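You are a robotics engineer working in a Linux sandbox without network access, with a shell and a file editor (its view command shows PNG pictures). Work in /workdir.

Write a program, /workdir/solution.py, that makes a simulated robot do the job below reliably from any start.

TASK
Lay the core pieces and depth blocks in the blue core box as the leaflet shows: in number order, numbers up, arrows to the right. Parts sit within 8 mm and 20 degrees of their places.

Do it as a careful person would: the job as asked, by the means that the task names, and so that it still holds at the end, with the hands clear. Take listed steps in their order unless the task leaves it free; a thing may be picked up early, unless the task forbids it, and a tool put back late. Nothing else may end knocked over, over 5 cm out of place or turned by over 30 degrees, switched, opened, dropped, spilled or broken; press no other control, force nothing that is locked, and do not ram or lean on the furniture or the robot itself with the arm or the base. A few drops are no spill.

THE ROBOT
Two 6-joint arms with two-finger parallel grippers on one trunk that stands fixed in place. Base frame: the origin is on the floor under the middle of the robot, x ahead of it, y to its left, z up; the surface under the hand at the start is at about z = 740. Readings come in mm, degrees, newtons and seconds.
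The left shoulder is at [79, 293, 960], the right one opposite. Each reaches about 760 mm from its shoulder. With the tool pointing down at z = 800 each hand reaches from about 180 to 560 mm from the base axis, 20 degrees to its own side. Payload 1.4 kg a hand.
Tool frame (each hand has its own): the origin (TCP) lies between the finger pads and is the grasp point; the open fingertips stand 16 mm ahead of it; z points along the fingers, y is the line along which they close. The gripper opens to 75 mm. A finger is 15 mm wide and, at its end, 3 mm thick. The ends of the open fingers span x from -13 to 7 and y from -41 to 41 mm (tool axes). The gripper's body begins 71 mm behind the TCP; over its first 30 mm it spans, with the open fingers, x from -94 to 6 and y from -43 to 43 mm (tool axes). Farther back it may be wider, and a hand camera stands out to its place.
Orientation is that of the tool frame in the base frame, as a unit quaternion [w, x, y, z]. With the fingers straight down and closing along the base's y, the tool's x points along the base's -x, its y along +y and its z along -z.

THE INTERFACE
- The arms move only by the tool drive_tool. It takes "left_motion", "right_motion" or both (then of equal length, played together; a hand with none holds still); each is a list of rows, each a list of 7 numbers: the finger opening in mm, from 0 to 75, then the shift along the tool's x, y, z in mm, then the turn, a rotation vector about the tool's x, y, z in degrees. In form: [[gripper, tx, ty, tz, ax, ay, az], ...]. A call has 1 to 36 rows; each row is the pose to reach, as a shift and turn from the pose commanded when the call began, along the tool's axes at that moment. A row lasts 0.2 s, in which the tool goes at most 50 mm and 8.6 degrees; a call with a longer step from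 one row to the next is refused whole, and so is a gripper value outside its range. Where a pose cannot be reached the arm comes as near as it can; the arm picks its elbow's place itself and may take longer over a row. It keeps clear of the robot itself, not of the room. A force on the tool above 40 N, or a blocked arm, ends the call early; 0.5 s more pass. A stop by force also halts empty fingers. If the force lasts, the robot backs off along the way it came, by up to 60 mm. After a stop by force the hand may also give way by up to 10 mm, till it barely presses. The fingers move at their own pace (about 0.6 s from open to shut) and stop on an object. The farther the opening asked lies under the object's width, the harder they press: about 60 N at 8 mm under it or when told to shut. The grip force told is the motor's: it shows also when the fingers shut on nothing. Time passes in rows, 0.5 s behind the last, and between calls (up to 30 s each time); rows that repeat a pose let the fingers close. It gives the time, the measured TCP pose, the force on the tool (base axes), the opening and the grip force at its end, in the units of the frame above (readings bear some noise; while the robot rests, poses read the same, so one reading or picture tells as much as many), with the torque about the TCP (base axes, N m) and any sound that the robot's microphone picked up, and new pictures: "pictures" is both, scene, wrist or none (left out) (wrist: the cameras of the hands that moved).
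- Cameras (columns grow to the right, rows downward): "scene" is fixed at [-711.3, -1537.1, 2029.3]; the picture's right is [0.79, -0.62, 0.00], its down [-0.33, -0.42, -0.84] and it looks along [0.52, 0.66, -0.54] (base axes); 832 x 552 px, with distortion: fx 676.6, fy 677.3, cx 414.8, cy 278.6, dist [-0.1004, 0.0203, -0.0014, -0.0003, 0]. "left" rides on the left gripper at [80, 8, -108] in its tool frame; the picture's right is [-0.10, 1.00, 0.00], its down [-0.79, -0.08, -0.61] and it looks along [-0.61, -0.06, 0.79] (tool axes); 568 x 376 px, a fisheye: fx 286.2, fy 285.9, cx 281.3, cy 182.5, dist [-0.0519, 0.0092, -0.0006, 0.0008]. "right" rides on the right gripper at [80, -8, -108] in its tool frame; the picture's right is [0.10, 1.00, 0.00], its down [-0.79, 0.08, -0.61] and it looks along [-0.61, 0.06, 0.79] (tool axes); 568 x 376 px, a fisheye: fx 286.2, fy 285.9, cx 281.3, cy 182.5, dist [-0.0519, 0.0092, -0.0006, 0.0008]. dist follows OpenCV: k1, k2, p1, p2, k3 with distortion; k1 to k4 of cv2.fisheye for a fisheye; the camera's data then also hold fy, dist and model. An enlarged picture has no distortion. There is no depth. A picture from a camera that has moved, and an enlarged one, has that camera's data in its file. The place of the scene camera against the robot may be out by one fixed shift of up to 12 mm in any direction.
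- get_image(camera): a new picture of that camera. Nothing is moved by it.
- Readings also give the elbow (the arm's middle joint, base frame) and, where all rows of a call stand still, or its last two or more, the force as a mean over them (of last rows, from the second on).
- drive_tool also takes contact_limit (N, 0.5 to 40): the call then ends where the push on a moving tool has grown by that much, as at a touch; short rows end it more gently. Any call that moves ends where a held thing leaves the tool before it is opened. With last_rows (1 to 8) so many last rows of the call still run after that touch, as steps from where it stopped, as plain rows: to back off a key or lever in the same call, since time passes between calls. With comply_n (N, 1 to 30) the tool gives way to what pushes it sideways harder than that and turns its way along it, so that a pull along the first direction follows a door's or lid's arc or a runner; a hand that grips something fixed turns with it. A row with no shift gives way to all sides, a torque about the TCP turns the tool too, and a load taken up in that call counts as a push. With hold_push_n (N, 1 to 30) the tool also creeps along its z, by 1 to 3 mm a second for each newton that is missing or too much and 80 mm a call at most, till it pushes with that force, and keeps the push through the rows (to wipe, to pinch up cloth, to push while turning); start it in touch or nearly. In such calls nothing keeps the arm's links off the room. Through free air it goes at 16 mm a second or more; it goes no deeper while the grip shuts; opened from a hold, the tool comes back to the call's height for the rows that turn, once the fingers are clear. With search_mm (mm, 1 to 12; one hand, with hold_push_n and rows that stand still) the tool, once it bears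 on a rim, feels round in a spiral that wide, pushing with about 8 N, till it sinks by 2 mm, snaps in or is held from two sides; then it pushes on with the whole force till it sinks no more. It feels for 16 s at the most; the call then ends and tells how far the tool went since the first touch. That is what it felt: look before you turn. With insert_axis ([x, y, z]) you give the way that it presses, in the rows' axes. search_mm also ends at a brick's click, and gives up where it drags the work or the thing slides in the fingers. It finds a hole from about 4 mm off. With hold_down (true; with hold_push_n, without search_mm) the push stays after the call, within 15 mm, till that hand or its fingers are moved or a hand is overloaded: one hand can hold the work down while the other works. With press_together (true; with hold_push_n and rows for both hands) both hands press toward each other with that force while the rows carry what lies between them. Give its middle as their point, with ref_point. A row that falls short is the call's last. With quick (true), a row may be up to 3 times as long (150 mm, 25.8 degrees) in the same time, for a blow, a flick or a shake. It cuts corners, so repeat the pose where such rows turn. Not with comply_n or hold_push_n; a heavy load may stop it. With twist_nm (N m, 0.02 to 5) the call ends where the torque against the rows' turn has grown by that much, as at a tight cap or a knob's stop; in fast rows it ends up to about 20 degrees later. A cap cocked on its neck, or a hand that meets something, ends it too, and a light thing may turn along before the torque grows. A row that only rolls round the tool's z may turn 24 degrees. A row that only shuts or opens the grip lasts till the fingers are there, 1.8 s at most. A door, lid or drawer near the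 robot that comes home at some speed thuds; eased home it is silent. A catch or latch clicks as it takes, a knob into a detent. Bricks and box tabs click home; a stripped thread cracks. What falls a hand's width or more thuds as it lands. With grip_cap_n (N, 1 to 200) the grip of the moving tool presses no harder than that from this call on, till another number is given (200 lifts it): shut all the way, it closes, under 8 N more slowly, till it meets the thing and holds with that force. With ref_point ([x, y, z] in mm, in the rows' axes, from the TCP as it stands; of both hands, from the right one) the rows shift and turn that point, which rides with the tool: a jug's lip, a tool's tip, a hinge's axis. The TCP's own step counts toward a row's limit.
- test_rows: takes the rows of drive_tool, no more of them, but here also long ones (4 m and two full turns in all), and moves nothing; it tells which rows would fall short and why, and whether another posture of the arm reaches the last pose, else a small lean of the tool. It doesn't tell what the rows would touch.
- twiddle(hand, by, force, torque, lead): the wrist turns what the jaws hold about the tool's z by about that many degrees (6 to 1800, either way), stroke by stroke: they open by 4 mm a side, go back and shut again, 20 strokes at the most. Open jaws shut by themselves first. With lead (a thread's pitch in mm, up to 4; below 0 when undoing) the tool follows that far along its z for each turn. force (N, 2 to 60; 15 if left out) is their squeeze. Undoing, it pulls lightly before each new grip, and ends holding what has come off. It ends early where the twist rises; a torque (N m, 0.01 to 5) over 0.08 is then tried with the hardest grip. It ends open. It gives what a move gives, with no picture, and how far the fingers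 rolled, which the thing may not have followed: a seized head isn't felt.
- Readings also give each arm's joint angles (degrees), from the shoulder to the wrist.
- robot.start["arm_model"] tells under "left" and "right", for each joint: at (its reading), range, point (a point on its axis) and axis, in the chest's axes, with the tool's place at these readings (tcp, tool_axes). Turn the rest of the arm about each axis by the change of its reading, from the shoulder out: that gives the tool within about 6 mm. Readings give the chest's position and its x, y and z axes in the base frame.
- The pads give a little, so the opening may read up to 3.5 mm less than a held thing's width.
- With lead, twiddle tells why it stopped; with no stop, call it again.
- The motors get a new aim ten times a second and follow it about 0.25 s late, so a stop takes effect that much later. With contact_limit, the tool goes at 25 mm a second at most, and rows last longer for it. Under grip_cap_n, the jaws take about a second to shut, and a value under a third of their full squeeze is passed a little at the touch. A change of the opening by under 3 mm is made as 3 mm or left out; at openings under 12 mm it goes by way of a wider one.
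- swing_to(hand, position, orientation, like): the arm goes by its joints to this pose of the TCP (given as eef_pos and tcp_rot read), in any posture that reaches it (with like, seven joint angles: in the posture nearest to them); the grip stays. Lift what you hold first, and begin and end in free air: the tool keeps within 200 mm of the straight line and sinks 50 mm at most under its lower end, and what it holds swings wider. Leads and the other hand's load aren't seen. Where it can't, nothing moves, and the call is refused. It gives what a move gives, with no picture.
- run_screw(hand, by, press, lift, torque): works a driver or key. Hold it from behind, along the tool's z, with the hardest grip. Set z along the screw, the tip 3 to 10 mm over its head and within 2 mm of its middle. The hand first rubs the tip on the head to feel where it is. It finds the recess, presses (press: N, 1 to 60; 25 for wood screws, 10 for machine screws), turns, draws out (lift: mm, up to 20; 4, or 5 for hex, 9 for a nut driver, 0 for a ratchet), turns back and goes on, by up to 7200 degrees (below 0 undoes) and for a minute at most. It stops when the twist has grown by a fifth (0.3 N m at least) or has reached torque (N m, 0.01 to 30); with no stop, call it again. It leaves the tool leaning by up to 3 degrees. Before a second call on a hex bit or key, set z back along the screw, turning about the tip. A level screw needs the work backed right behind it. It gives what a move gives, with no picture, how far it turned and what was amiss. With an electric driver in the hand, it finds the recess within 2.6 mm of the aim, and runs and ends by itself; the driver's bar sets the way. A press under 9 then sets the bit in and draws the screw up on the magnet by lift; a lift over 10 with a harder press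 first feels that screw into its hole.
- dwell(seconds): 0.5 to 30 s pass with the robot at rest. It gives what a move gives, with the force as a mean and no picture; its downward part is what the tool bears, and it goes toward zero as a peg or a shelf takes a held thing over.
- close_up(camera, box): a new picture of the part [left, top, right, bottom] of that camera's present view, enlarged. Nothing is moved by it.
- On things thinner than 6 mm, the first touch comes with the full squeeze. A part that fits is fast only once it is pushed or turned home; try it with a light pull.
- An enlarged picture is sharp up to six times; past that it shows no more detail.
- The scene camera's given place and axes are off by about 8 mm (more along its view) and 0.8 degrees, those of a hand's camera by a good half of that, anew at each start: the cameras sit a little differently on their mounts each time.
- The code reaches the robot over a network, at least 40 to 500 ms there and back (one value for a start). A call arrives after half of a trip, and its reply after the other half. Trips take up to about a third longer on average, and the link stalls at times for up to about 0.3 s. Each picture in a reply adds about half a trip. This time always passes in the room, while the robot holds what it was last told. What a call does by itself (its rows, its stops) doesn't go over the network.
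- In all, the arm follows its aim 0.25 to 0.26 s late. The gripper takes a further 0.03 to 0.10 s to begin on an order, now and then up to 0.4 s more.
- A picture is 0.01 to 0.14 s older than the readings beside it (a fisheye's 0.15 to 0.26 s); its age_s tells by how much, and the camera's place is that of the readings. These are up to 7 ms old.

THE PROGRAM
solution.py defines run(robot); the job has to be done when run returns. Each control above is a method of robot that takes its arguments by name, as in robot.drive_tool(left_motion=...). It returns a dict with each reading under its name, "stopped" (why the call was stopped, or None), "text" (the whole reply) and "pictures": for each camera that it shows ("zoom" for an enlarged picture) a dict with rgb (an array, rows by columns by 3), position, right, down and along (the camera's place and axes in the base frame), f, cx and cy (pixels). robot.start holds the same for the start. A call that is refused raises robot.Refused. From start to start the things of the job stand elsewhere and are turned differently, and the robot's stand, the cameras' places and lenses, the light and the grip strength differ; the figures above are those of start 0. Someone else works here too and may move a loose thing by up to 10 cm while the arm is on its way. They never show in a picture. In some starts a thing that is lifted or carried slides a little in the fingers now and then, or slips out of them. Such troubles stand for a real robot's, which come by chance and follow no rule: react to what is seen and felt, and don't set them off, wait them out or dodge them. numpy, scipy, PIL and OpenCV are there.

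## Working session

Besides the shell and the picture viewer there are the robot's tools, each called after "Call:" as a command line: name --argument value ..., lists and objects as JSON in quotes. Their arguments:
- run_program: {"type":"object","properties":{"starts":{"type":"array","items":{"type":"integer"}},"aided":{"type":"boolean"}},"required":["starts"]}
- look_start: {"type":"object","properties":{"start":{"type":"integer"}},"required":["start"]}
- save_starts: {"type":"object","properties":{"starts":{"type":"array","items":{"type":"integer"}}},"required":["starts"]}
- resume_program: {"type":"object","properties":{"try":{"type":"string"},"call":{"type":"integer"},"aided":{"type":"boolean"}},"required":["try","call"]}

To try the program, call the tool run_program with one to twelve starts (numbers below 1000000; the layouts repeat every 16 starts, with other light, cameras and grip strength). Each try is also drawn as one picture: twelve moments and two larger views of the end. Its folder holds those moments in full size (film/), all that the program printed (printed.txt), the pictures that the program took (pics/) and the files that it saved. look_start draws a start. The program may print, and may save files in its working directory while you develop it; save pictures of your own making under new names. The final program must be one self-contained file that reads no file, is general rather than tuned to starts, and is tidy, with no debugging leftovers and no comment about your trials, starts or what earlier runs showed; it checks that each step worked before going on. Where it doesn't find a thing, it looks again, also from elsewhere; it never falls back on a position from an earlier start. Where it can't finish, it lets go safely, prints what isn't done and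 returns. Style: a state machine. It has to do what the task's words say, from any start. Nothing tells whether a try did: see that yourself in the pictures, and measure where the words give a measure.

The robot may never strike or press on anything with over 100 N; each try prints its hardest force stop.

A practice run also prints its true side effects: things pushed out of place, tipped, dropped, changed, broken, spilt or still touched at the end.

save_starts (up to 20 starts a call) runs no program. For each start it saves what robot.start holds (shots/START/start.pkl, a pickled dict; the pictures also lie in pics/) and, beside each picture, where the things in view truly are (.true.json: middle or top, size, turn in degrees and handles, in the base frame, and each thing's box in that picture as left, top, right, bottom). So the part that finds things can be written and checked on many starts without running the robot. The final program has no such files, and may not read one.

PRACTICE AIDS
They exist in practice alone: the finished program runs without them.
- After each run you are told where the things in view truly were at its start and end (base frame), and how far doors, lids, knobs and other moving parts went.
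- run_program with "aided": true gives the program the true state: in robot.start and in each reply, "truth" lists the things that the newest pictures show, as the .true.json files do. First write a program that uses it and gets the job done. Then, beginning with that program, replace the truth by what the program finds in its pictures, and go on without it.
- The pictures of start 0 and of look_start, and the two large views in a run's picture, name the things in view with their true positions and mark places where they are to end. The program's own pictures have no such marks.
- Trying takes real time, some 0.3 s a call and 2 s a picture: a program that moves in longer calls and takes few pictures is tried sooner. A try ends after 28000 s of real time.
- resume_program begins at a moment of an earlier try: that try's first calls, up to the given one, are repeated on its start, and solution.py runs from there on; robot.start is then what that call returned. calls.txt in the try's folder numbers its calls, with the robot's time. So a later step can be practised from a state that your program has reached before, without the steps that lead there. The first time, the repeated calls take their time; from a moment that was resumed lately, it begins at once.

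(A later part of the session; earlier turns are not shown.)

```bash
cd /workdir; cat src/1_head.py src/2_geometry.py src/3_things.py src/4_arm.py
```

```text
"""Lay the core pieces and depth blocks in the core box, as the leaflet shows.

The hand cameras find the box, the two trays and every part by fitting their edges and
reading the numbers. The same pictures teach the program how far each arm is from where
it is read. A state machine (class Job) then moves one part at a time, by way of a free
channel where one hand cannot do it in one go, and looks after every step.

Lengths are in mm and angles in degrees. A pose is a 4 x 4 matrix. In the frame of the
box, a tray or a part, x runs along the channels (the way of the arrows) and z is up.
"""
from dataclasses import dataclass
from enum import Enum, auto
from itertools import product

import cv2
import numpy as np
from numpy.linalg import inv, norm
from scipy.spatial.transform import Rotation

TABLE = 740.0
RADIUS = 21.0
BLOCK_TOP = 23.0
RIGHTWARD = -90.0
ROWS = (71.6, 3.6, -64.4)

# The leaflet, in its order: mark, material, row, place along the row, length, end slants.
LEAFLET = (
    ("12.0", "green", 0, -153.5, 24.0, 0, 0),
    ("1", "sandstone", 0, -108.4, 61.2, 0, 0.44),
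    ("2", "sandstone", 0, -31.4, 86.0, 0.44, -0.29),
    ("3", "sandstone", 0, 49.9, 69.2, -0.29, 0.37),
    ("4", "mudstone", 0, 126.4, 77.9, 0.37, 0),
    ("5", "mudstone", 1, -123.8, 82.7, 0, -0.44),
    ("6", "mudstone", 1, -50.8, 57.1, -0.44, 0),
    ("12.4", "yellow", 1, -7.5, 24.0, 0, 0),
    ("7", "limestone", 1, 52.8, 91.3, 0, 0.32),
    ("8", "limestone", 1, 133.2, 64.3, 0.32, 0),
    ("9", "limestone", 2, -129.2, 72.3, 0, -0.37),
    ("10", "shale", 2, -60.8, 59.1, -0.37, 0),
    ("12.7", "orange", 2, -16.5, 24.0, 0, 0),
    ("11", "shale", 2, 40.2, 85.0, 0, 0.49),
    ("12", "shale", 2, 112.2, 52.9, 0.49, 0),
    ("12.9", "pink", 2, 153.5, 24.0, 0, 0),
)

# Pen strokes of the handwriting, for characters 21.5 high, and the arrow on a core piece.
STROKES = {
    "0": "9.5,9 1,0 0,-6.5 6,-8 13.5,-4 9.5,8.5",
    "1": "1.5,8 3,2.5 0,-8.5",
    "2": "1.5,7.5 8.5,8.5 13,5 0,-8.5 15.5,-6.5",
    "3": "0,7 13,8.5 3.5,1 11.5,-2 11,-7 1,-8.5",
    "4": "0,5.5 2,0 11,1.5; 8.5,8.5 5.5,-8",
    "5": "15,6.5 3,7.5 0,3 9.5,-3 8.5,-8 0.5,-7.5",
    "6": "8,9 3,3 0,-7 3,-9 11,-5 9,-1 3.5,-4.5",
    "7": "0,8 9,7.5 10,2 4.5,-8; 1.5,-2 13.5,-0.5",
    "8": "6.5,7.5 2.5,8.5 0,4 7,-5.5 4.5,-9 0.5,-6.5 1.5,-2 11,5 11,8",
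    "9": "9.5,3 0,1.5 0,5 6,9 9,6 6.5,-8",
    ".": "-4,-8 -3.5,-8.5",
}
ARROW = np.array([(2.7, -1.2), (12.2, -1.2), (12.2, -6.8), (21.1, 0), (12.2, 6.8), (12.2, 1.2), (2.7, 1.2)])

# Colours against that of the table: log(red / green), log(blue / green), log brightness.
COLOURS = {
    "table": (0, 0, -0.1),
    "box": (-0.2, 0.5, -0.3),
    "tray": (0.14, 0.09, -0.1),
    "sandstone": (0.36, -0.28, 0),
    "mudstone": (0.62, -0.03, -0.3),
    "limestone": (0.18, 0.03, 0.3),
    "shale": (0.14, 0.15, -0.5),
    "green": (-0.4, -0.34, -0.4),
    "yellow": (0.31, -0.8, 0),
    "orange": (0.65, -0.55, -0.2),
    "pink": (0.48, 0.23, 0.1),
}
WHITE_INK_ON = ("mudstone", "shale")


# ---------------------------------------------------------------------------- geometry


def pose(shift=(0, 0, 0), turn=(0, 0, 0)):
    """The pose, or array of poses, with these shifts and rotation vectors."""
    shift, turn = np.broadcast_arrays(np.asarray(shift, float), np.asarray(turn, float))
    result = np.zeros(shift.shape[:-1] + (4, 4))
    matrices = Rotation.from_rotvec(np.radians(turn).reshape(-1, 3)).as_matrix()
    result[..., :3, :3] = matrices.reshape(shift.shape + (3,))
    result[..., :3, 3] = shift
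    result[..., 3, 3] = 1
    return result


def turned(x=0, y=0, z=0):
    return pose(turn=(x, y, z))


def shifted(x=0, y=0, z=0):
    return pose((x, y, z))


def frame(axes, origin):
    """The pose with these (nearly square) x, y and z axes."""
    result = pose(origin)
    result[:3, :3] = Rotation.from_matrix(np.transpose(axes)).as_matrix()
    return result


def twist(transform):
    """Shift and rotation vector of one pose."""
    return np.r_[transform[:3, 3], Rotation.from_matrix(transform[:3, :3]).as_rotvec(degrees=True)]


def difference(new, old):
    """Shift and rotation vector, in base axes, from one pose to another."""
    return np.r_[new[:3, 3] - old[:3, 3], twist(new @ inv(old))[3:]]


def apply(transform, points):
    return points @ transform[..., :3, :3].swapaxes(-1, -2) + transform[..., :3, 3][..., None, :]


def local(transform, point):
    return (point - transform[:3, 3]) @ transform[:3, :3]


def unit(vectors):
    return vectors / np.maximum(norm(vectors, axis=-1, keepdims=True), 1e-9)


def dot(a, b):
    return (a * b).sum(-1)


def angle_about(axis, a, b):
    return np.degrees(np.arctan2(dot(np.cross(a, b), axis), dot(a, b) - dot(a, axis) * dot(b, axis)))


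def grid(*ranges):
    return np.stack(np.meshgrid(*ranges), -1)


def spaced(a, b, step):
    """Points at about that step on the line from a to b."""
    count = max(1, round(norm(b - a) / step))
    return a + (b - a) * ((np.arange(count) + 0.5) / count)[:, None]


class Prism:
    """A convex (y, z) section drawn along x between two upright, maybe slanted, end faces."""

    def __init__(self, section, start, end, slants=(0, 0), step=5):
        section = np.array(section, float)
        count = len(section)
        self.ends = [np.c_[x + slant * section[:, 0], section] for x, slant in zip((start, end), slants)]
        first, last = self.ends
        sides = np.roll(section, -1, 0) - section
        self.normals = unit(np.vstack([np.c_[np.zeros(count), sides[:, 1], -sides[:, 0]],
                                       (-1, slants[0], 0), (1, -slants[1], 0)]))
        self.offsets = dot(self.normals, np.vstack([first, first[0], last[0]]))
        points, tangents, faces = [], [], []
        for i in range(count):
            j = (i + 1) % count
            for a, b, pair in ((first[i], last[i], ((i - 1) % count, i)),
                               (first[i], first[j], (i, count)), (last[i], last[j], (i, count + 1))):
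                line = spaced(a, b, step)
                points.extend(line)
                tangents.extend([unit(b - a)] * len(line))
                faces.extend([pair] * len(line))
        self.points, self.tangents, self.faces = np.array(points), np.array(tangents), np.array(faces)
        self.sharp = dot(self.normals[self.faces[:, 0]], self.normals[self.faces[:, 1]]) < 0.9

    def edges(self, eye):
        """Points and directions of the outline and of the sharp edges that face the eye."""
        facing = (self.normals @ eye > self.offsets)[self.faces]
        shown = (facing[:, 0] != facing[:, 1]) | (facing[:, 0] & self.sharp)
        return self.points[shown], self.tangents[shown]

    def hides(self, eye, points, grow):
        speed = self.normals @ (points - eye).T
        crossing = (self.offsets + grow - self.normals @ eye)[:, None] / np.where(abs(speed) < 1e-9, 1e-9, speed)
        enters = np.where(speed < -1e-9, crossing, 0).max(0)
        leaves = np.where(speed < -1e-9, 1, crossing).min(0)
        return enters < np.minimum(leaves, 1)

    def distance(self, points):
        return (self.normals @ points.T - self.offsets[:, None]).max(0)


class Body:
    """A rigid thing made of prisms; its pose is None while it is not known."""

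    pose = None

    def __init__(self, prisms):
        self.prisms = prisms
        self.corners = np.vstack([ring for prism in prisms for ring in prism.ends])
        self.low, self.high = self.corners.min(0), self.corners.max(0)
        self.size = norm(self.corners, axis=1).max()

    def edges(self, eye):
        """Points and directions, in the body's frame, of edges seen from an eye in that frame."""
        points, tangents = zip(*(prism.edges(eye) for prism in self.prisms))
        return np.vstack(points), np.vstack(tangents)

    def hides(self, eye, points, grow=0.0):
        """Which of the points the body hides from the eye."""
        eye, points = local(self.pose, eye), local(self.pose, points)
        hidden = norm(np.cross(unit(points - eye), eye), axis=1) < self.size + 2 * abs(grow)
        if hidden.any():
            hidden[hidden] = np.any([prism.hides(eye, points[hidden], grow) for prism in self.prisms], 0)
        return hidden

    def distance(self, points, far=12.0):
        """How far the points lie outside the body, up to far."""
        points = local(self.pose, points)
        near = ((points > self.low - far) & (points < self.high + far)).all(-1)
        result = np.full(near.shape, far)
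        if near.any():
            result[near] = np.min([prism.distance(points[near]) for prism in self.prisms], 0).clip(max=far)
        return result


# ------------------------------------------------------------------------------ things


def slab(x0, x1, y0, y1, height):
    return Prism([(y0, 0), (y1, 0), (y1, height), (y0, height)], x0, x1)


class Holder(Body):
    """The box or a tray: walls round V-shaped channels."""

    def __init__(self, colour, channels, half_length, floor, walls):
        self.colour, self.channels, self.half_length = colour, channels, half_length
        self.seat = floor + RADIUS
        first, last = min(channels) - 34, max(channels) + 34
        ribs = [Prism([(max(y - 22, first), floor), (min(y + 22, last), floor),
                       (min(y + 8.15, last), floor + 14.1), (max(y - 8.15, first), floor + 14.1)],
                      -half_length, half_length) for y in np.arange(first, last + 1, 68)]
        bottom = slab(-half_length - 1, half_length + 1, first - 1, last + 1, floor)
        super().__init__(walls + ribs + [bottom])

    def seat_pose(self, channel, along):
        """The pose of a part that lies in this channel with its number up."""
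        return self.pose @ shifted(along, channel, self.seat)


def core_box():
    walls = [slab(-179.5, 179.5, -111, -97.7, 23.5), slab(-179.5, 179.5, 106, 111, 60),
             slab(-179.5, -167.8, -97.7, 106, 35), slab(167.8, 179.5, -97.7, 106, 35)]
    return Holder("box", ROWS, 167.8, 8.3, walls)


def tray():
    walls = [slab(-124.8, 124.8, -138.7, -136, 17.6), slab(-124.8, 124.8, 136, 138.7, 17.6),
             slab(-124.8, -122.1, -136, 136, 17.6), slab(122.1, 124.8, -136, 136, 17.6)]
    return Holder("tray", (102, 34, -34, -102), 122.1, 4.0, walls)


def written(text, width):
    """The text's strokes, centred and shrunk to that width, and the breadth of the pen."""
    strokes, cursor = [], 0.0
    for character in text:
        glyph = [np.array([point.split(",") for point in stroke.split()], float) + (cursor, 0)
                 for stroke in STROKES[character].split(";")]
        strokes += glyph
        cursor = np.vstack(glyph)[:, 0].max() + 7
    span = cursor - 7
    scale = min(1.0, width / (span + 4.6))
    return [(stroke - (span / 2, 0)) * scale for stroke in strokes], 4.6 * scale


class Part(Body):
    """A core piece or a depth block. Its origin is the middle of its axis."""

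    def __init__(self, mark, material, row, along, length, *slants):
        self.mark, self.material, self.row, self.along, self.length = mark, material, row, along, length
        self.is_block = "." in mark
        self.name = f"depth block {mark}" if self.is_block else f"core piece {mark}"
        self.holder = None
        self.rest = None
        self.last_seen = None
        self.sighted_in = None
        angles = np.radians(np.arange(180, 361, 15) if self.is_block else np.arange(0, 360, 10))
        section = RADIUS * np.c_[np.cos(angles), np.sin(angles)]
        if self.is_block:
            section = np.vstack([section, (RADIUS, BLOCK_TOP), (-RADIUS, BLOCK_TOP)])
        super().__init__([Prism(section, -length / 2, length / 2, slants, step=3)])
        self.surface, self.areas = self.patches()
        self.arrow = ARROW * (min(1.0, length / 59.5), 1)
        self.template = self.draw_mark()

    @property
    def pose(self):
        return self.rest if self.holder is None else self.holder.pose @ self.rest

    def put(self, where, holder=None):
        """Note where the part is, in which holder it is seated, or (None) that it is lost."""
        self.holder = holder
        self.rest = where if holder is None else inv(holder.pose) @ where

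    def skin(self, flat):
        """The points of the marked surface at these (along, across) places."""
        along, across = flat[..., 0], flat[..., 1]
        if self.is_block:
            return np.stack([along, across, np.full_like(along, BLOCK_TOP)], -1)
        return np.stack([along, RADIUS * np.sin(across / RADIUS), RADIUS * np.cos(across / RADIUS)], -1)

    def patches(self):
        """Points spread over the surface, each with its outward area vector."""
        prism = self.prisms[0]
        first, last = (ring[::1 if self.is_block else 2] for ring in prism.ends)
        points, areas = [], []
        for i in range(len(first)):
            side = first[i] - first[i - 1]
            lines = list(zip(spaced(first[i - 1], first[i], 7), spaced(last[i - 1], last[i], 7)))
            for a, b in lines:
                strip = spaced(a, b, 6)
                points.extend(strip)
                areas.extend([np.cross(side, b - a) / len(lines) / len(strip)] * len(strip))
        for ring, normal in zip(prism.ends, prism.normals[-2:]):
            y, z = grid(np.arange(-18, 19, 6.0), np.arange(-18, 19, 6.0)).reshape(-1, 2).T
            face = np.c_[(normal @ ring[0] - normal[1] * y) / normal[0], y, z]
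            face = face[prism.distance(face) < 0.1]
            points.extend(face)
            areas.extend([36 * normal / abs(normal[0])] * len(face))
        return np.array(points), np.array(areas)

    def draw_mark(self):
        """The mark as brightness on the unrolled skin, two pixels to the mm."""
        half = np.array((9, 18) if self.is_block else (24, 13))
        canvas = np.zeros(half[::-1] * 20, np.float32)

        def pixels(points):
            return np.round((points + half) * 10 - 0.5).astype(np.int32)

        if self.is_block:
            strokes, pen = written(self.mark, 29.5)
            strokes = [stroke[:, ::-1] * (-1, 1) - (1, 0) for stroke in strokes]
        else:
            squeeze = self.arrow[0, 0] / ARROW[0, 0]
            strokes, pen = written(self.mark, 21 * squeeze)
            strokes = [stroke - (9.8 * squeeze, 0) for stroke in strokes]
            cv2.fillPoly(canvas, [pixels(self.arrow)], 1)
        cv2.polylines(canvas, [pixels(stroke) for stroke in strokes], False, 1, round(pen * 10))
        canvas = cv2.resize(canvas, None, fx=0.2, fy=0.2, interpolation=cv2.INTER_AREA)
        return cv2.GaussianBlur(canvas, (0, 0), 1) * (1 if self.material in WHITE_INK_ON else -1)

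    def edges(self, eye, with_mark=False):
        points, tangents = super().edges(eye)
        if self.is_block or not with_mark:
            return points, tangents
        sides = list(zip(self.arrow, np.roll(self.arrow, 1, 0)))
        flat = np.vstack([spaced(a, b, 1.5) for a, b in sides])
        ahead = np.vstack([spaced(a, b, 1.5) + unit(b - a) * 0.1 for a, b in sides])
        arrow = self.skin(flat)
        facing = dot(unit(arrow * (0, 1, 1)), unit(eye - arrow)) > 0.3
        return np.vstack([points, arrow[facing]]), np.vstack([tangents, unit(self.skin(ahead) - arrow)[facing]])


# -------------------------------------------------------------------------------- arms

JOINTS = [0, 1, 3, 4, 5, 6]
DOWN = turned(y=180)
FINGERTIP = (6.3, 1.58, 13.5)
PAD = 10.0
# One finger, with y counted from its pad, and the palm and the camera behind it (tool axes).
FINGER = np.array([(6.5, 0, 15), (6.5, 3, 15), (-5.5, 0, 15), (-5.5, 3, 15),
                   (9, 0, -60), (9, 21, -60), (-58, 0, -60), (-58, 21, -60)], float)
PALM = grid((-94, 12), (-64, 64), (-62, -88)).reshape(-1, 3)
CAMERA_BODY = grid((55, 105), (-30, 30), (-85, -115)).reshape(-1, 3)


class Chain:
    """The joints of one arm; both directions work on whole arrays."""

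    def __init__(self, start, side):
        model = start["arm_model"][side]
        chest = frame(start["chest axes"], start["chest position"])
        self.rest = np.array(model["at"], float)[JOINTS]
        self.limits = np.array(model["range"], float)[JOINTS]
        self.points = apply(chest, np.array(model["point"], float)[JOINTS])
        self.axes = unit(np.array(model["axis"], float)[JOINTS] @ chest[:3, :3].T)
        self.tool = chest @ frame(model["tool_axes"], model["tcp"])
        self.wrist = self.points[5] + self.axes[5] * (self.axes[5] @ (self.points[4] - self.points[5]))
        self.upper, self.fore = np.diff(self.points[1:4], axis=0)
        self.bend = angle_about(self.axes[1], self.upper, self.fore)
        self.limits[2, 0] = self.rest[2] - self.bend + 12

    def hinge(self, joint, angle):
        turn = pose(turn=np.multiply.outer(angle, self.axes[joint]))
        turn[..., :3, 3] = self.points[joint] - turn[..., :3, :3] @ self.points[joint]
        return turn

    def forward(self, angles):
        tool = self.tool
        for joint in reversed(range(6)):
            tool = self.hinge(joint, angles[..., joint] - self.rest[joint]) @ tool
        return tool

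    def solve(self, tool):
        """Joint angles with the elbow up; out of reach, the elbow comes out straight."""
        base, pitch, _, _, swing, roll = self.axes
        motion = tool @ inv(self.tool)
        wrist = motion[..., :3, :3] @ self.wrist + motion[..., :3, 3]
        q1 = angle_about(base, self.wrist - self.points[0], wrist - self.points[0])
        motion = self.hinge(0, -q1) @ motion
        pointing = motion[..., :3, :3] @ roll
        total = angle_about(pitch, np.cross(pitch, roll), np.cross(pitch, pointing))
        rest = self.hinge(1, -total)[..., :3, :3] @ motion[..., :3, :3]
        q5 = angle_about(swing, roll, rest @ roll)
        q6 = angle_about(roll, swing, self.hinge(4, -q5)[..., :3, :3] @ rest @ swing)
        span = (motion[..., :3, :3] @ self.wrist + motion[..., :3, 3] - self.points[1]
                - self.hinge(1, total)[..., :3, :3] @ (self.wrist - self.points[3]))
        upper, fore = norm(self.upper), norm(self.fore)
        cosine = (dot(span, span) - upper ** 2 - fore ** 2) / (2 * upper * fore)
        q3 = np.degrees(np.arccos(cosine.clip(-1, 1))) - self.bend
        q2 = angle_about(pitch, self.upper + self.hinge(2, q3)[..., :3, :3] @ self.fore, span)
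        return (np.stack([q1, q2, q3, total - q2 - q3, q5, q6], -1) + self.rest + 180) % 360 - 180

    def margin(self, angles):
        """How far the joint nearest to a limit stays from it."""
        return np.minimum(angles - self.limits[:, 0], self.limits[:, 1] - angles).min(-1)


class Arm:
    """One arm. Its methods take true tool poses and undo the arm's error.

    The error has 17 numbers: six joint offsets, shift and lean of the shoulder, and
    shift and turn of the camera on its mount.
    """

    ERROR_MEAN = np.r_[np.zeros(10), -0.8, np.zeros(6)]
    ERROR_SPREAD = np.array([1.5, 1.5, 1.5, 3, 2, 2, 12, 8, 6, 0.3, 0.3, 4, 4, 4, 0.6, 0.6, 0.6])

    def __init__(self, robot, side):
        self.robot, self.side = robot, side
        self.sign = 1 if side == "left" else -1
        self.chain = Chain(robot.start, side)
        self.mount = frame([(-0.097 * self.sign, 0.995, 0), (-0.787, -0.077 * self.sign, -0.612),
                            (-0.609, -0.06 * self.sign, 0.791)], (79.8, 7.8 * self.sign, -107.5))
        self.error = self.ERROR_MEAN.copy()
        self.drift = np.eye(4)
        self.reply = robot.start
        self.opening = 75.0
        self.knows_fingers = False

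    @property
    def gap(self):
        return self.reply[self.side + "_finger_gap"]

    @property
    def reading(self):
        w, x, y, z = self.reply[self.side + "_tcp_rot"]
        return frame(Rotation.from_quat((x, y, z, w)).as_matrix().T, self.reply[self.side + "_eef_pos"])

    @property
    def tool(self):
        """The true pose of the tool."""
        return self.drift @ self.tool_at(self.chain.solve(self.reading), self.error)

    def fingertips(self):
        tip = np.array(FINGERTIP) + (0, self.gap / 2, 0)
        return np.array([tip * (1, -1, 1), tip])

    def shoulder(self, error):
        pivot = self.chain.points[0]
        return pose(pivot + error[6:9], (error[9], error[10], 0)) @ pose(-pivot)

    def tool_at(self, angles, error):
        return self.shoulder(error) @ self.chain.forward(angles + error[:6])

    def camera_mount(self, error):
        return self.mount @ pose(error[11:14], error[14:17])

    def angles_for(self, tools):
        """The joint readings at which the tool truly has these poses."""
        return self.chain.solve(inv(self.shoulder(self.error)) @ tools) - self.error[:6]

    def follow(self, tools, **options):
        """Drive through the poses, one a row. Tells whether nothing stopped the arm."""
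        readings = self.chain.forward(self.angles_for(inv(self.drift) @ np.array(tools)))
        origin = self.chain.forward(self.chain.solve(self.reading))
        for first in range(0, len(readings), 36):
            batch = readings[first:first + 36]
            rows = [[self.opening] + twist(inv(origin) @ reading).tolist() for reading in batch]
            self.reply = self.robot.drive_tool(**{self.side + "_motion": rows}, **options)
            if self.reply["stopped"]:
                return False
            origin = batch[-1]
        return True

    def move(self, *waypoints, step=15.0, **options):
        """Go in straight lines through the waypoints."""
        rows, here = [], self.tool
        for waypoint in waypoints:
            change = twist(inv(here) @ waypoint)
            count = int(max(norm(change[:3]) / step, norm(change[3:]) / 4)) + 1
            shares = np.linspace(0, 1, count + 1)[1:, None]
            rows.extend(here @ pose(shares * change[:3], shares * change[3:]))
            here = waypoint
        return self.follow(rows + [here], **options)

    def settle(self, target, tolerance=1.0, **options):
        """Take up what the soft joints have left between the tool and the target."""
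        for _ in range(3):
            miss = difference(target, self.tool)
            if norm(miss[:3]) < tolerance and norm(miss[3:]) < tolerance:
                break
            if not self.move(target, **options):
                return False
        return True

    def travel(self, target, height):
        """Rise to that height, cross over to the target, and come down on it."""
        here = self.tool
        start, end = (shifted(z=max(0.0, height - tool[2, 3])) @ tool for tool in (here, target))
        first, last = self.angles_for(np.array([start, end]))
        count = int(max(norm(end[:3, 3] - start[:3, 3]) / 22, abs(last - first).max() / 5,
                        abs(last - first).sum() / 7)) + 2
        shares = (1 - np.cos(np.linspace(0, np.pi, count + 1)[1:, None])) / 4
        shares += np.linspace(0, 0.5, count + 1)[1:, None]
        crossing = self.tool_at(first + shares * (last - first), self.error)
        crossing[:, :3, 3] = start[:3, 3] + shares * (end[:3, 3] - start[:3, 3])
        rise = [shifted(z=z) @ here for z in np.arange(0, start[2, 3] - here[2, 3], 15)[1:]]
        fall = [shifted(z=-z) @ end for z in np.arange(0, end[2, 3] - target[2, 3], 12)[1:]]
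        self.drift = np.eye(4)
        return self.follow(rise + [start] + list(crossing) + fall + [target, target])

    def set_fingers(self, opening):
        self.opening = float(opening)
        self.reply = self.robot.drive_tool(**{self.side + "_motion": [[self.opening] + [0.0] * 6] * 3})

    def picture(self, box):
        return self.robot.close_up(camera=self.side, box=box)["pictures"]["zoom"]
```

```bash
cd /workdir; cat src/5_view.py src/6_world.py
```

```text
# ---------------------------------------------------------------------------- pictures

WIDE = [84, 0, 484, 200]
FINGERTIPS = [150, 110, 420, 330]
SIGHT = 560.0


def blurred(image, sigma):
    return cv2.GaussianBlur(image.astype(np.float32), (0, 0), sigma)


def filled(mask):
    """The mask with its cracks and holes closed."""
    closed = cv2.morphologyEx(mask.astype(np.uint8), cv2.MORPH_CLOSE, np.ones((5, 5)))
    outlines = cv2.findContours(closed, cv2.RETR_EXTERNAL, cv2.CHAIN_APPROX_SIMPLE)[0]
    return cv2.drawContours(closed, outlines, -1, 1, cv2.FILLED).astype(np.float32)


def lookup(image, pixels):
    """The image's values at these pixels; zero outside it."""
    flat = pixels.reshape(-1, 2).astype(np.float32).clip(-9, 9999)
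    padded = np.pad(flat, ((0, 256 - len(flat) % 256), (0, 0))).reshape(-1, 256, 2)
    values = cv2.remap(image, padded, None, cv2.INTER_LINEAR)
    return values.reshape((-1,) + image.shape[2:])[:len(flat)].reshape(pixels.shape[:-1] + image.shape[2:])


def classify(rgb):
    """For each pixel the index of its colour in COLOURS, with the table as the reference."""
    logs = np.log(blurred(rgb, 1.2) + 8)
    shades = np.stack([logs[..., 0] - logs[..., 1], logs[..., 2] - logs[..., 1], logs.mean(-1)], -1)
    samples = shades[::4, ::4][shades[::4, ::4, 2] > 4.2]
    table = np.array([-0.16, -0.15, 4.85])
    for radius in (0.1, 0.08, 0.05, 0.05, 0.04):
        near = norm(samples[:, :2] - table[:2], axis=1) < radius
        if near.sum() > 50:
            table = np.median(samples[near], 0)
    weights = np.array([1, 1, 0.14])
    colours = ((np.array(list(COLOURS.values())) + table) * weights).astype(np.float32)
    return ((shades * weights.astype(np.float32)) @ colours.T - dot(colours, colours) / 2).argmax(-1)


class View:
    """An enlarged, undistorted picture of a hand camera."""

    def __init__(self, arm, picture):
        self.arm, self.rgb = arm, picture["rgb"]
        self.focal, self.centre = picture["f"], np.array([picture["cx"], picture["cy"]])
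        self.image = np.log(blurred(self.rgb, 0.7) + 25)
        self.labels = classify(self.rgb)
        reading = frame([picture[axis] for axis in ("right", "down", "along")], picture["position"])
        self.angles = arm.chain.solve(reading @ inv(arm.mount))
        self.pose = arm.camera_mount(arm.error)
        self.free = np.pad(np.ones(np.array(self.labels.shape) - 6, np.float32), 3)
        finger = FINGER + (0, arm.gap / 2, 0)
        doubt = 2 if arm.knows_fingers else 7
        for corners in (finger, finger * (1, -1, 1), PALM):
            grown = (corners[:, None] + doubt * np.vstack([np.eye(3), -np.eye(3)])).reshape(-1, 3)
            self.paint(self.free, grown, 0)
        self.pose = arm.tool_at(self.angles, arm.error) @ self.pose

    @property
    def eye(self):
        return self.pose[:3, 3]

    def project(self, points):
        seen = local(self.pose, points)
        return self.focal * seen[..., :2] / np.maximum(seen[..., 2:], 1) + self.centre

    def paint(self, image, corners, value):
        hull = cv2.convexHull(self.project(corners).clip(-4000, 4000).round().astype(np.int32))
        cv2.fillConvexPoly(image, hull, value)

    def showing(self, *colours):
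        return np.isin(self.labels, [list(COLOURS).index(colour) for colour in colours]).astype(np.float32)

    def sees(self, points, obstacles):
        """Which points are in the picture and hidden by neither the hand nor an obstacle."""
        seen = (lookup(self.free, self.project(points)) > 0.99) & (norm(points - self.eye, axis=1) < SIGHT)
        nearer = points + unit(self.eye - points)
        for body in obstacles:
            if seen.any():
                seen[seen] = ~body.hides(self.eye, nearer[seen], 1.0 if isinstance(body, Part) else -0.1)
        return seen

    def over_table(self, holders):
        """The part of the picture that the table and the holders take up."""
        cloth = cv2.erode(self.showing("table"), np.ones((13, 13)))
        pixels = [np.argwhere(cloth)[:, ::-1]]
        for holder in holders:
            corners = apply(holder.pose, np.vstack([holder.corners, holder.corners + (0, 0, 40)]))
            pixels.append(self.project(corners[local(self.pose, corners)[:, 2] > 30]))
        region = np.zeros_like(self.free)
        cv2.fillConvexPoly(region, cv2.convexHull(np.vstack(pixels).round().astype(np.int32)), 1)
        return region

    def edges(self, body, where, obstacles, **options):
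        """The edge points and directions that should show of the body at that pose."""
        points, tangents = body.edges(local(where, self.eye), **options)
        points, tangents = apply(where, points), tangents @ where[:3, :3].T
        seen = self.sees(points, obstacles)
        return points[seen], tangents[seen]

    def across(self, points, tangents):
        """Pixels of edge points, with unit vectors along and across the edge."""
        pixels = self.project(points)
        along = unit(self.project(points + tangents * 0.5) - pixels)
        return pixels, along, along[:, ::-1] * (1, -1)

    def match_edges(self, points, tangents, reach):
        """For each edge point the pixel of the likeliest step in colour, the normal, and whether found."""
        pixels, along, normals = self.across(points, tangents)
        offsets = np.arange(-reach - 1, reach + 1.1, 0.5)
        lines = pixels[:, None] + offsets[:, None] * normals[:, None]
        profile = sum(lookup(self.image, lines + side * along[:, None]) for side in (-1.5, 0, 1.5)) / 3
        step = norm(profile[:, 2:] - profile[:, :-2], axis=2)
        before, middle, after, offsets = step[:, :-2], step[:, 1:-1], step[:, 2:], offsets[2:-2]
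        peaks = (middle >= before) & (middle > after) & (middle > 0.025)
        merit = peaks * (np.minimum(middle, 0.12) + 0.1 * middle) * np.exp(-(offsets / reach) ** 2)
        best = np.arange(len(points)), merit.argmax(1)
        curve = np.minimum(before[best] - 2 * middle[best] + after[best], -1e-6)
        offset = offsets[best[1]] + (0.25 * (before[best] - after[best]) / curve).clip(-0.5, 0.5)
        return pixels + offset[:, None] * normals, normals, peaks.any(1)

    def match_outline(self, points, tangents, region, reach):
        """Like match_edges, for an outline that has the region on the side opposite its normals."""
        pixels, _, normals = self.across(points, tangents)
        band = 8
        offsets = np.arange(-reach - band, reach + band + 1.0)
        lines = pixels[:, None] + offsets[:, None] * normals[:, None]
        inside = np.cumsum(lookup(region, lines), 1)
        hidden = np.cumsum(lookup(self.free, lines) < 0.99, 1)
        step = (2 * inside[:, band:-band] - inside[:, :-2 * band] - inside[:, 2 * band:]) / band
        step[hidden[:, 2 * band:] > hidden[:, :-2 * band]] = 0
        offsets = offsets[band:-band]
        best = (step * np.exp(-0.5 * (offsets / reach) ** 2)).argmax(1)
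        return pixels + (offsets[best, None] + 0.5) * normals, normals, step[np.arange(len(points)), best] > 0.5

    def misfit(self, points, pixels, normals):
        """How far the pixels lie from the points' images along the normals, and the gradient of that."""
        seen = local(self.pose, points)
        slope = np.c_[normals, -dot(normals, seen[:, :2]) / seen[:, 2]] * self.focal / seen[:, 2:]
        return dot(pixels - self.project(points), normals), slope @ self.pose[:3, :3].T

    def agreement(self, points, tangents):
        """The share of the edge points at which the picture has an edge."""
        pixels, normals, found = self.match_edges(points, tangents, 3)
        misses = self.misfit(points, pixels, normals)[0]
        return (found * np.exp(-0.5 * (misses / 1.1) ** 2)).sum() / max(len(points), 1)

    def from_above(self, image, height, step):
        """The image as a map of a level plane, and the places of its cells."""
        places = grid(np.arange(60.0, 800, step), np.arange(-760.0, 760, step), [height])[:, :, 0]
        near = norm(places - self.eye, axis=-1) < 1.3 * SIGHT
        return lookup(image * self.free, self.project(places)) * near, places

    def fingertips(self):
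        """The pixels of both fingertips, left to right, as seen against the blue box."""
        blue = cv2.resize(self.rgb[..., 2].astype(np.float32), None, fx=4, fy=4, interpolation=cv2.INTER_CUBIC)
        mount = self.arm.camera_mount(self.arm.error)
        tips = []
        for tip in self.arm.fingertips():
            column, row = (self.project(local(mount, tip) @ self.pose[:3, :3].T + self.eye) * 4).astype(int)
            left, top = column - 200, row - 200
            window = blue[top:top + 480, left:left + 400]
            level = (np.percentile(window[-60:], 10) + np.percentile(window[:60], 30)) / 2
            _, regions, stats, _ = cv2.connectedComponentsWithStats((window < level).astype(np.uint8))
            if len(stats) < 2:
                return None
            rows, columns = np.nonzero(regions == 1 + stats[1:, cv2.CC_STAT_AREA].argmax())
            point = columns[rows < rows.min() + 16]
            if rows.min() == 0 or np.ptp(point) > 70:
                return None
            tips.append(((left + point.mean() + 0.5) / 4 - 0.5, (top + rows.min()) / 4 - 0.5))
        return np.array(tips)


def twist_rows(points, gradients, pivot):
    """How misfits change with a shift of the points and a turn of them about the pivot."""
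    return np.c_[gradients, np.radians(np.cross(points - pivot, gradients))]


def trust(misses, reach):
    return 1 / (1 + (misses / max(0.5, reach / 3)) ** 2) ** 2


# ------------------------------------------------------------- arms, box and trays in view


class Site:
    """A Kalman filter over both arms' errors and the places of the box and the trays.

    Its last six numbers are the drift of the hand that looks: what the error model misses there.
    """

    DRIFT_SPREAD = np.array([1.2, 1.2, 1.2, 0.25, 0.25, 0.25])

    def __init__(self, arms):
        self.arms = arms
        self.box = core_box()
        self.holders = [self.box, tray(), tray()]
        self.slots = {arm: np.arange(17) + 17 * i for i, arm in enumerate(arms)}
        self.slots.update({holder: np.arange(3) + 34 + 3 * i for i, holder in enumerate(self.holders)})
        self.drift_slots = np.arange(43, 49)
        self.state = np.r_[Arm.ERROR_MEAN, Arm.ERROR_MEAN, np.zeros(15)]
        self.covariance = np.diag(np.r_[Arm.ERROR_SPREAD, Arm.ERROR_SPREAD, np.ones(9), self.DRIFT_SPREAD] ** 2)
        self.found = []

    def adopt(self, state, view):
        """Set the arms, the holders and the view as the state has them."""
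        for arm in self.arms:
            arm.error = state[self.slots[arm]]
        for holder in self.found:
            x, y, yaw = state[self.slots[holder]]
            holder.pose = pose((x, y, TABLE), (0, 0, yaw))
        arm, drift = view.arm, state[self.drift_slots]
        tool = arm.tool_at(view.angles, arm.error)
        arm.drift = pose(tool[:3, 3] + drift[:3], drift[3:]) @ pose(-tool[:3, 3])
        view.pose = arm.drift @ tool @ arm.camera_mount(arm.error)

    def solve(self, view, state, prior, matches, reach):
        """The state and covariance that best explain the matches (holder, points, pixels, normals)."""
        arm, (mean, information) = view.arm, prior
        cameras = [arm.tool_at(view.angles, error) @ arm.camera_mount(error)
                   for error in arm.error + np.vstack([np.zeros(17), np.eye(17) * 0.01])]
        camera_rows = np.array([difference(camera, cameras[0]) for camera in cameras[1:]]) / 0.01
        pivot = arm.tool_at(view.angles, arm.error)[:3, 3]
        matches = [(holder, local(holder.pose, points), *rest) for holder, points, *rest in matches]
        for _ in range(4):
            hessian, gradient = information.copy(), information @ (mean - state)
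            for holder, points, pixels, normals in matches:
                points = apply(holder.pose, points)
                misses, slopes = view.misfit(points, pixels, normals)
                rows = np.zeros((len(points), len(state)))
                rows[:, self.slots[arm]] = -twist_rows(points, slopes, view.eye) @ camera_rows.T
                rows[:, self.drift_slots] = -twist_rows(points, slopes, pivot)
                rows[:, self.slots[holder]] = twist_rows(points, slopes, holder.pose[:3, 3])[:, [0, 1, 5]]
                weights = trust(misses, reach) / reach ** 2
                hessian += rows.T @ (rows * weights[:, None])
                gradient += rows.T @ (weights * misses)
            state = state + np.linalg.solve(hessian, gradient)
            self.adopt(state, view)
        return state, inv(hessian)

    def spot(self, view, holder):
        """Search the whole view for the holder; gives its rough x, y and yaw, or None."""
        if holder is self.box:
            inside = view.showing("box") - view.showing("table")
            outside = 1 - 2 * view.showing("box")
        else:
            inside = view.showing("tray") - view.showing("table", "box")
            outside = 2 * view.showing("table", "box") - 1
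        step = 5.0
        (inside, places), (outside, _) = (view.from_above(image, TABLE + 20, step) for image in (inside, outside))
        cells = grid(np.arange(-50, 51) * step, np.arange(-50, 51) * step, [0])[:, :, 0]
        best = (0.45, None)
        for yaw in RIGHTWARD + np.arange(-40, 41, 5):
            beyond = (abs(local(turned(z=yaw), cells)[..., :2]) - holder.high[:2]).max(-1)
            score = sum(cv2.filter2D(image, -1, (kernel / kernel.sum()).astype(np.float32),
                                     borderType=cv2.BORDER_CONSTANT)
                        for image, kernel in ((inside, beyond < 0), (outside, (beyond > 0) & (beyond < 30)))) / 2
            if holder is not self.box:
                side = 1 if holder is self.holders[1] else -1
                score[places[..., 1] * side < 100] = 0
            cell = np.unravel_index(score.argmax(), score.shape)
            if score[cell] > best[0]:
                best = (score[cell], np.r_[places[cell][:2], yaw])
        return best[1]

    def corner_matches(self, view, holder, place):
        """Matches that put the holder's corners where a holder at that place has them."""
        corners = np.repeat(grid((-1, 1), (-1, 1), [0]).reshape(-1, 3) * holder.high + (0, 0, 20), 8, 0)
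        pixels = view.project(apply(pose((*place[:2], TABLE), (0, 0, place[2])), corners))
        return corners, pixels, np.tile(np.eye(2), (16, 1))

    def outline_matches(self, view, holder, obstacles, reach):
        points, tangents = view.edges(holder, holder.pose, obstacles)
        beside = unit(np.cross(tangents, points - view.eye)) * 0.5
        left, right = (holder.hides(view.eye, 2 * (points + side) - view.eye) for side in (beside, -beside))
        points, tangents = points[left != right], (tangents * np.where(left, -1, 1)[:, None])[left != right]
        region = view.showing("box") if holder is self.box else 1 - view.showing("table", "box")
        pixels, normals, found = view.match_outline(points, tangents, region, reach)
        return holder, points[found], pixels[found], normals[found]

    def edge_matches(self, view, holder, obstacles, reach):
        points, tangents = view.edges(holder, holder.pose, obstacles)
        pixels, normals, found = view.match_edges(points, tangents, reach)
        return holder, points[found], pixels[found], normals[found]

    def attempt(self, view, parts, loose, spotted):
        """One fit of the view. Loose holders may have moved; spotted ones come with a rough place."""
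        mean, covariance = self.state.copy(), self.covariance.copy()
        covariance[np.diag_indices(49)] += np.r_[np.full(34, 1e-4), np.tile((0.02, 0.02, 5e-4), 3), np.zeros(6)]
        for holder in loose:
            slots = self.slots[holder]
            covariance[slots, slots] += np.array((60, 60, 15)) ** 2
            mean[slots] = spotted.get(holder, mean[slots])
        prior, state = (mean, inv(covariance)), mean
        self.adopt(state, view)
        if spotted:
            matches = [(holder, *self.corner_matches(view, holder, place)) for holder, place in spotted.items()]
            matches = [(holder, apply(holder.pose, corners), *rest) for holder, corners, *rest in matches]
            state, covariance = self.solve(view, state, prior, matches, 60)
        obstacles = self.found + [part for part in parts if part.pose is not None]
        stages = [(self.outline_matches, reach) for reach in (35, 25, 15, 8) if loose or spotted]
        for matcher, reach in stages + [(self.edge_matches, reach) for reach in (6, 4, 2)]:
            matches = [matcher(view, holder, obstacles, reach) for holder in self.found]
            state, covariance = self.solve(view, state, prior, matches, reach)
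        edges = {holder: view.edges(holder, holder.pose, obstacles) for holder in self.found}
        shares = {holder: view.agreement(*seen) for holder, seen in edges.items() if len(seen[0]) > 150}
        return shares, state, covariance

    def locate(self, view, parts):
        """Fit the view to the box and the trays, and learn from it. Tells whether it fitted."""
        def merit(result):
            return min(result[0].values(), default=0)

        best = self.attempt(view, parts, [], {})
        if merit(best) < 0.6:
            doubted = [holder for holder in self.found if best[0].get(holder, 1) < 0.6]
            self.adopt(self.state, view)
            spotted = {holder: self.spot(view, holder) for holder in doubted}
            spotted = {holder: place for holder, place in spotted.items() if place is not None}
            retries = [self.attempt(view, parts, doubted, places) for places in ({}, spotted)]
            retry = max(retries, key=merit)
            if merit(retry) > merit(best) + 0.08:
                best = retry
        return self.conclude(view, *best)

    def discover(self, view, holder):
        """Find the holder in a view that shows most of it, however wrong the arm is read."""
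        self.adopt(self.state, view)
        place = self.spot(view, holder)
        if place is None:
            return False
        new = [holder] if holder not in self.found else []
        self.found += new
        if self.conclude(view, *self.attempt(view, [], new, {holder: place})) and holder in view.shares:
            return True
        self.found = [other for other in self.found if other not in new]
        return False

    def conclude(self, view, shares, state, covariance):
        """Keep a fit that agrees with the picture."""
        fitted = min(shares.values(), default=0) > 0.42
        view.shares = shares
        self.adopt(state if fitted else self.state, view)
        if fitted:
            self.state[:43], self.covariance[:43, :43] = state[:43], covariance[:43, :43]
        return fitted

    def learn_fingers(self, view):
        """Learn from the fingertips in the view how the camera sits on the hand."""
        arm, pixels = view.arm, view.fingertips()
        if pixels is None:
            return False

        def expected(state):
            seen = local(arm.camera_mount(state[self.slots[arm]]), arm.fingertips())
            return (view.focal * seen[:, :2] / seen[:, 2:] + view.centre).ravel()

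        state = self.state
        for _ in range(3):
            rows = np.array([expected(state + 0.01 * change) - expected(state) for change in np.eye(49)]).T / 0.01
            gain = self.covariance @ rows.T @ inv(rows @ self.covariance @ rows.T + 0.4 ** 2 * np.eye(4))
            state = self.state + gain @ (pixels.ravel() - expected(state) + rows @ (state - self.state))
        if norm(state[self.slots[arm]][11:14]) > 14:
            return False
        self.state, self.covariance = state, self.covariance - gain @ rows @ self.covariance
        self.adopt(state, view)
        arm.knows_fingers = True
        return True
```

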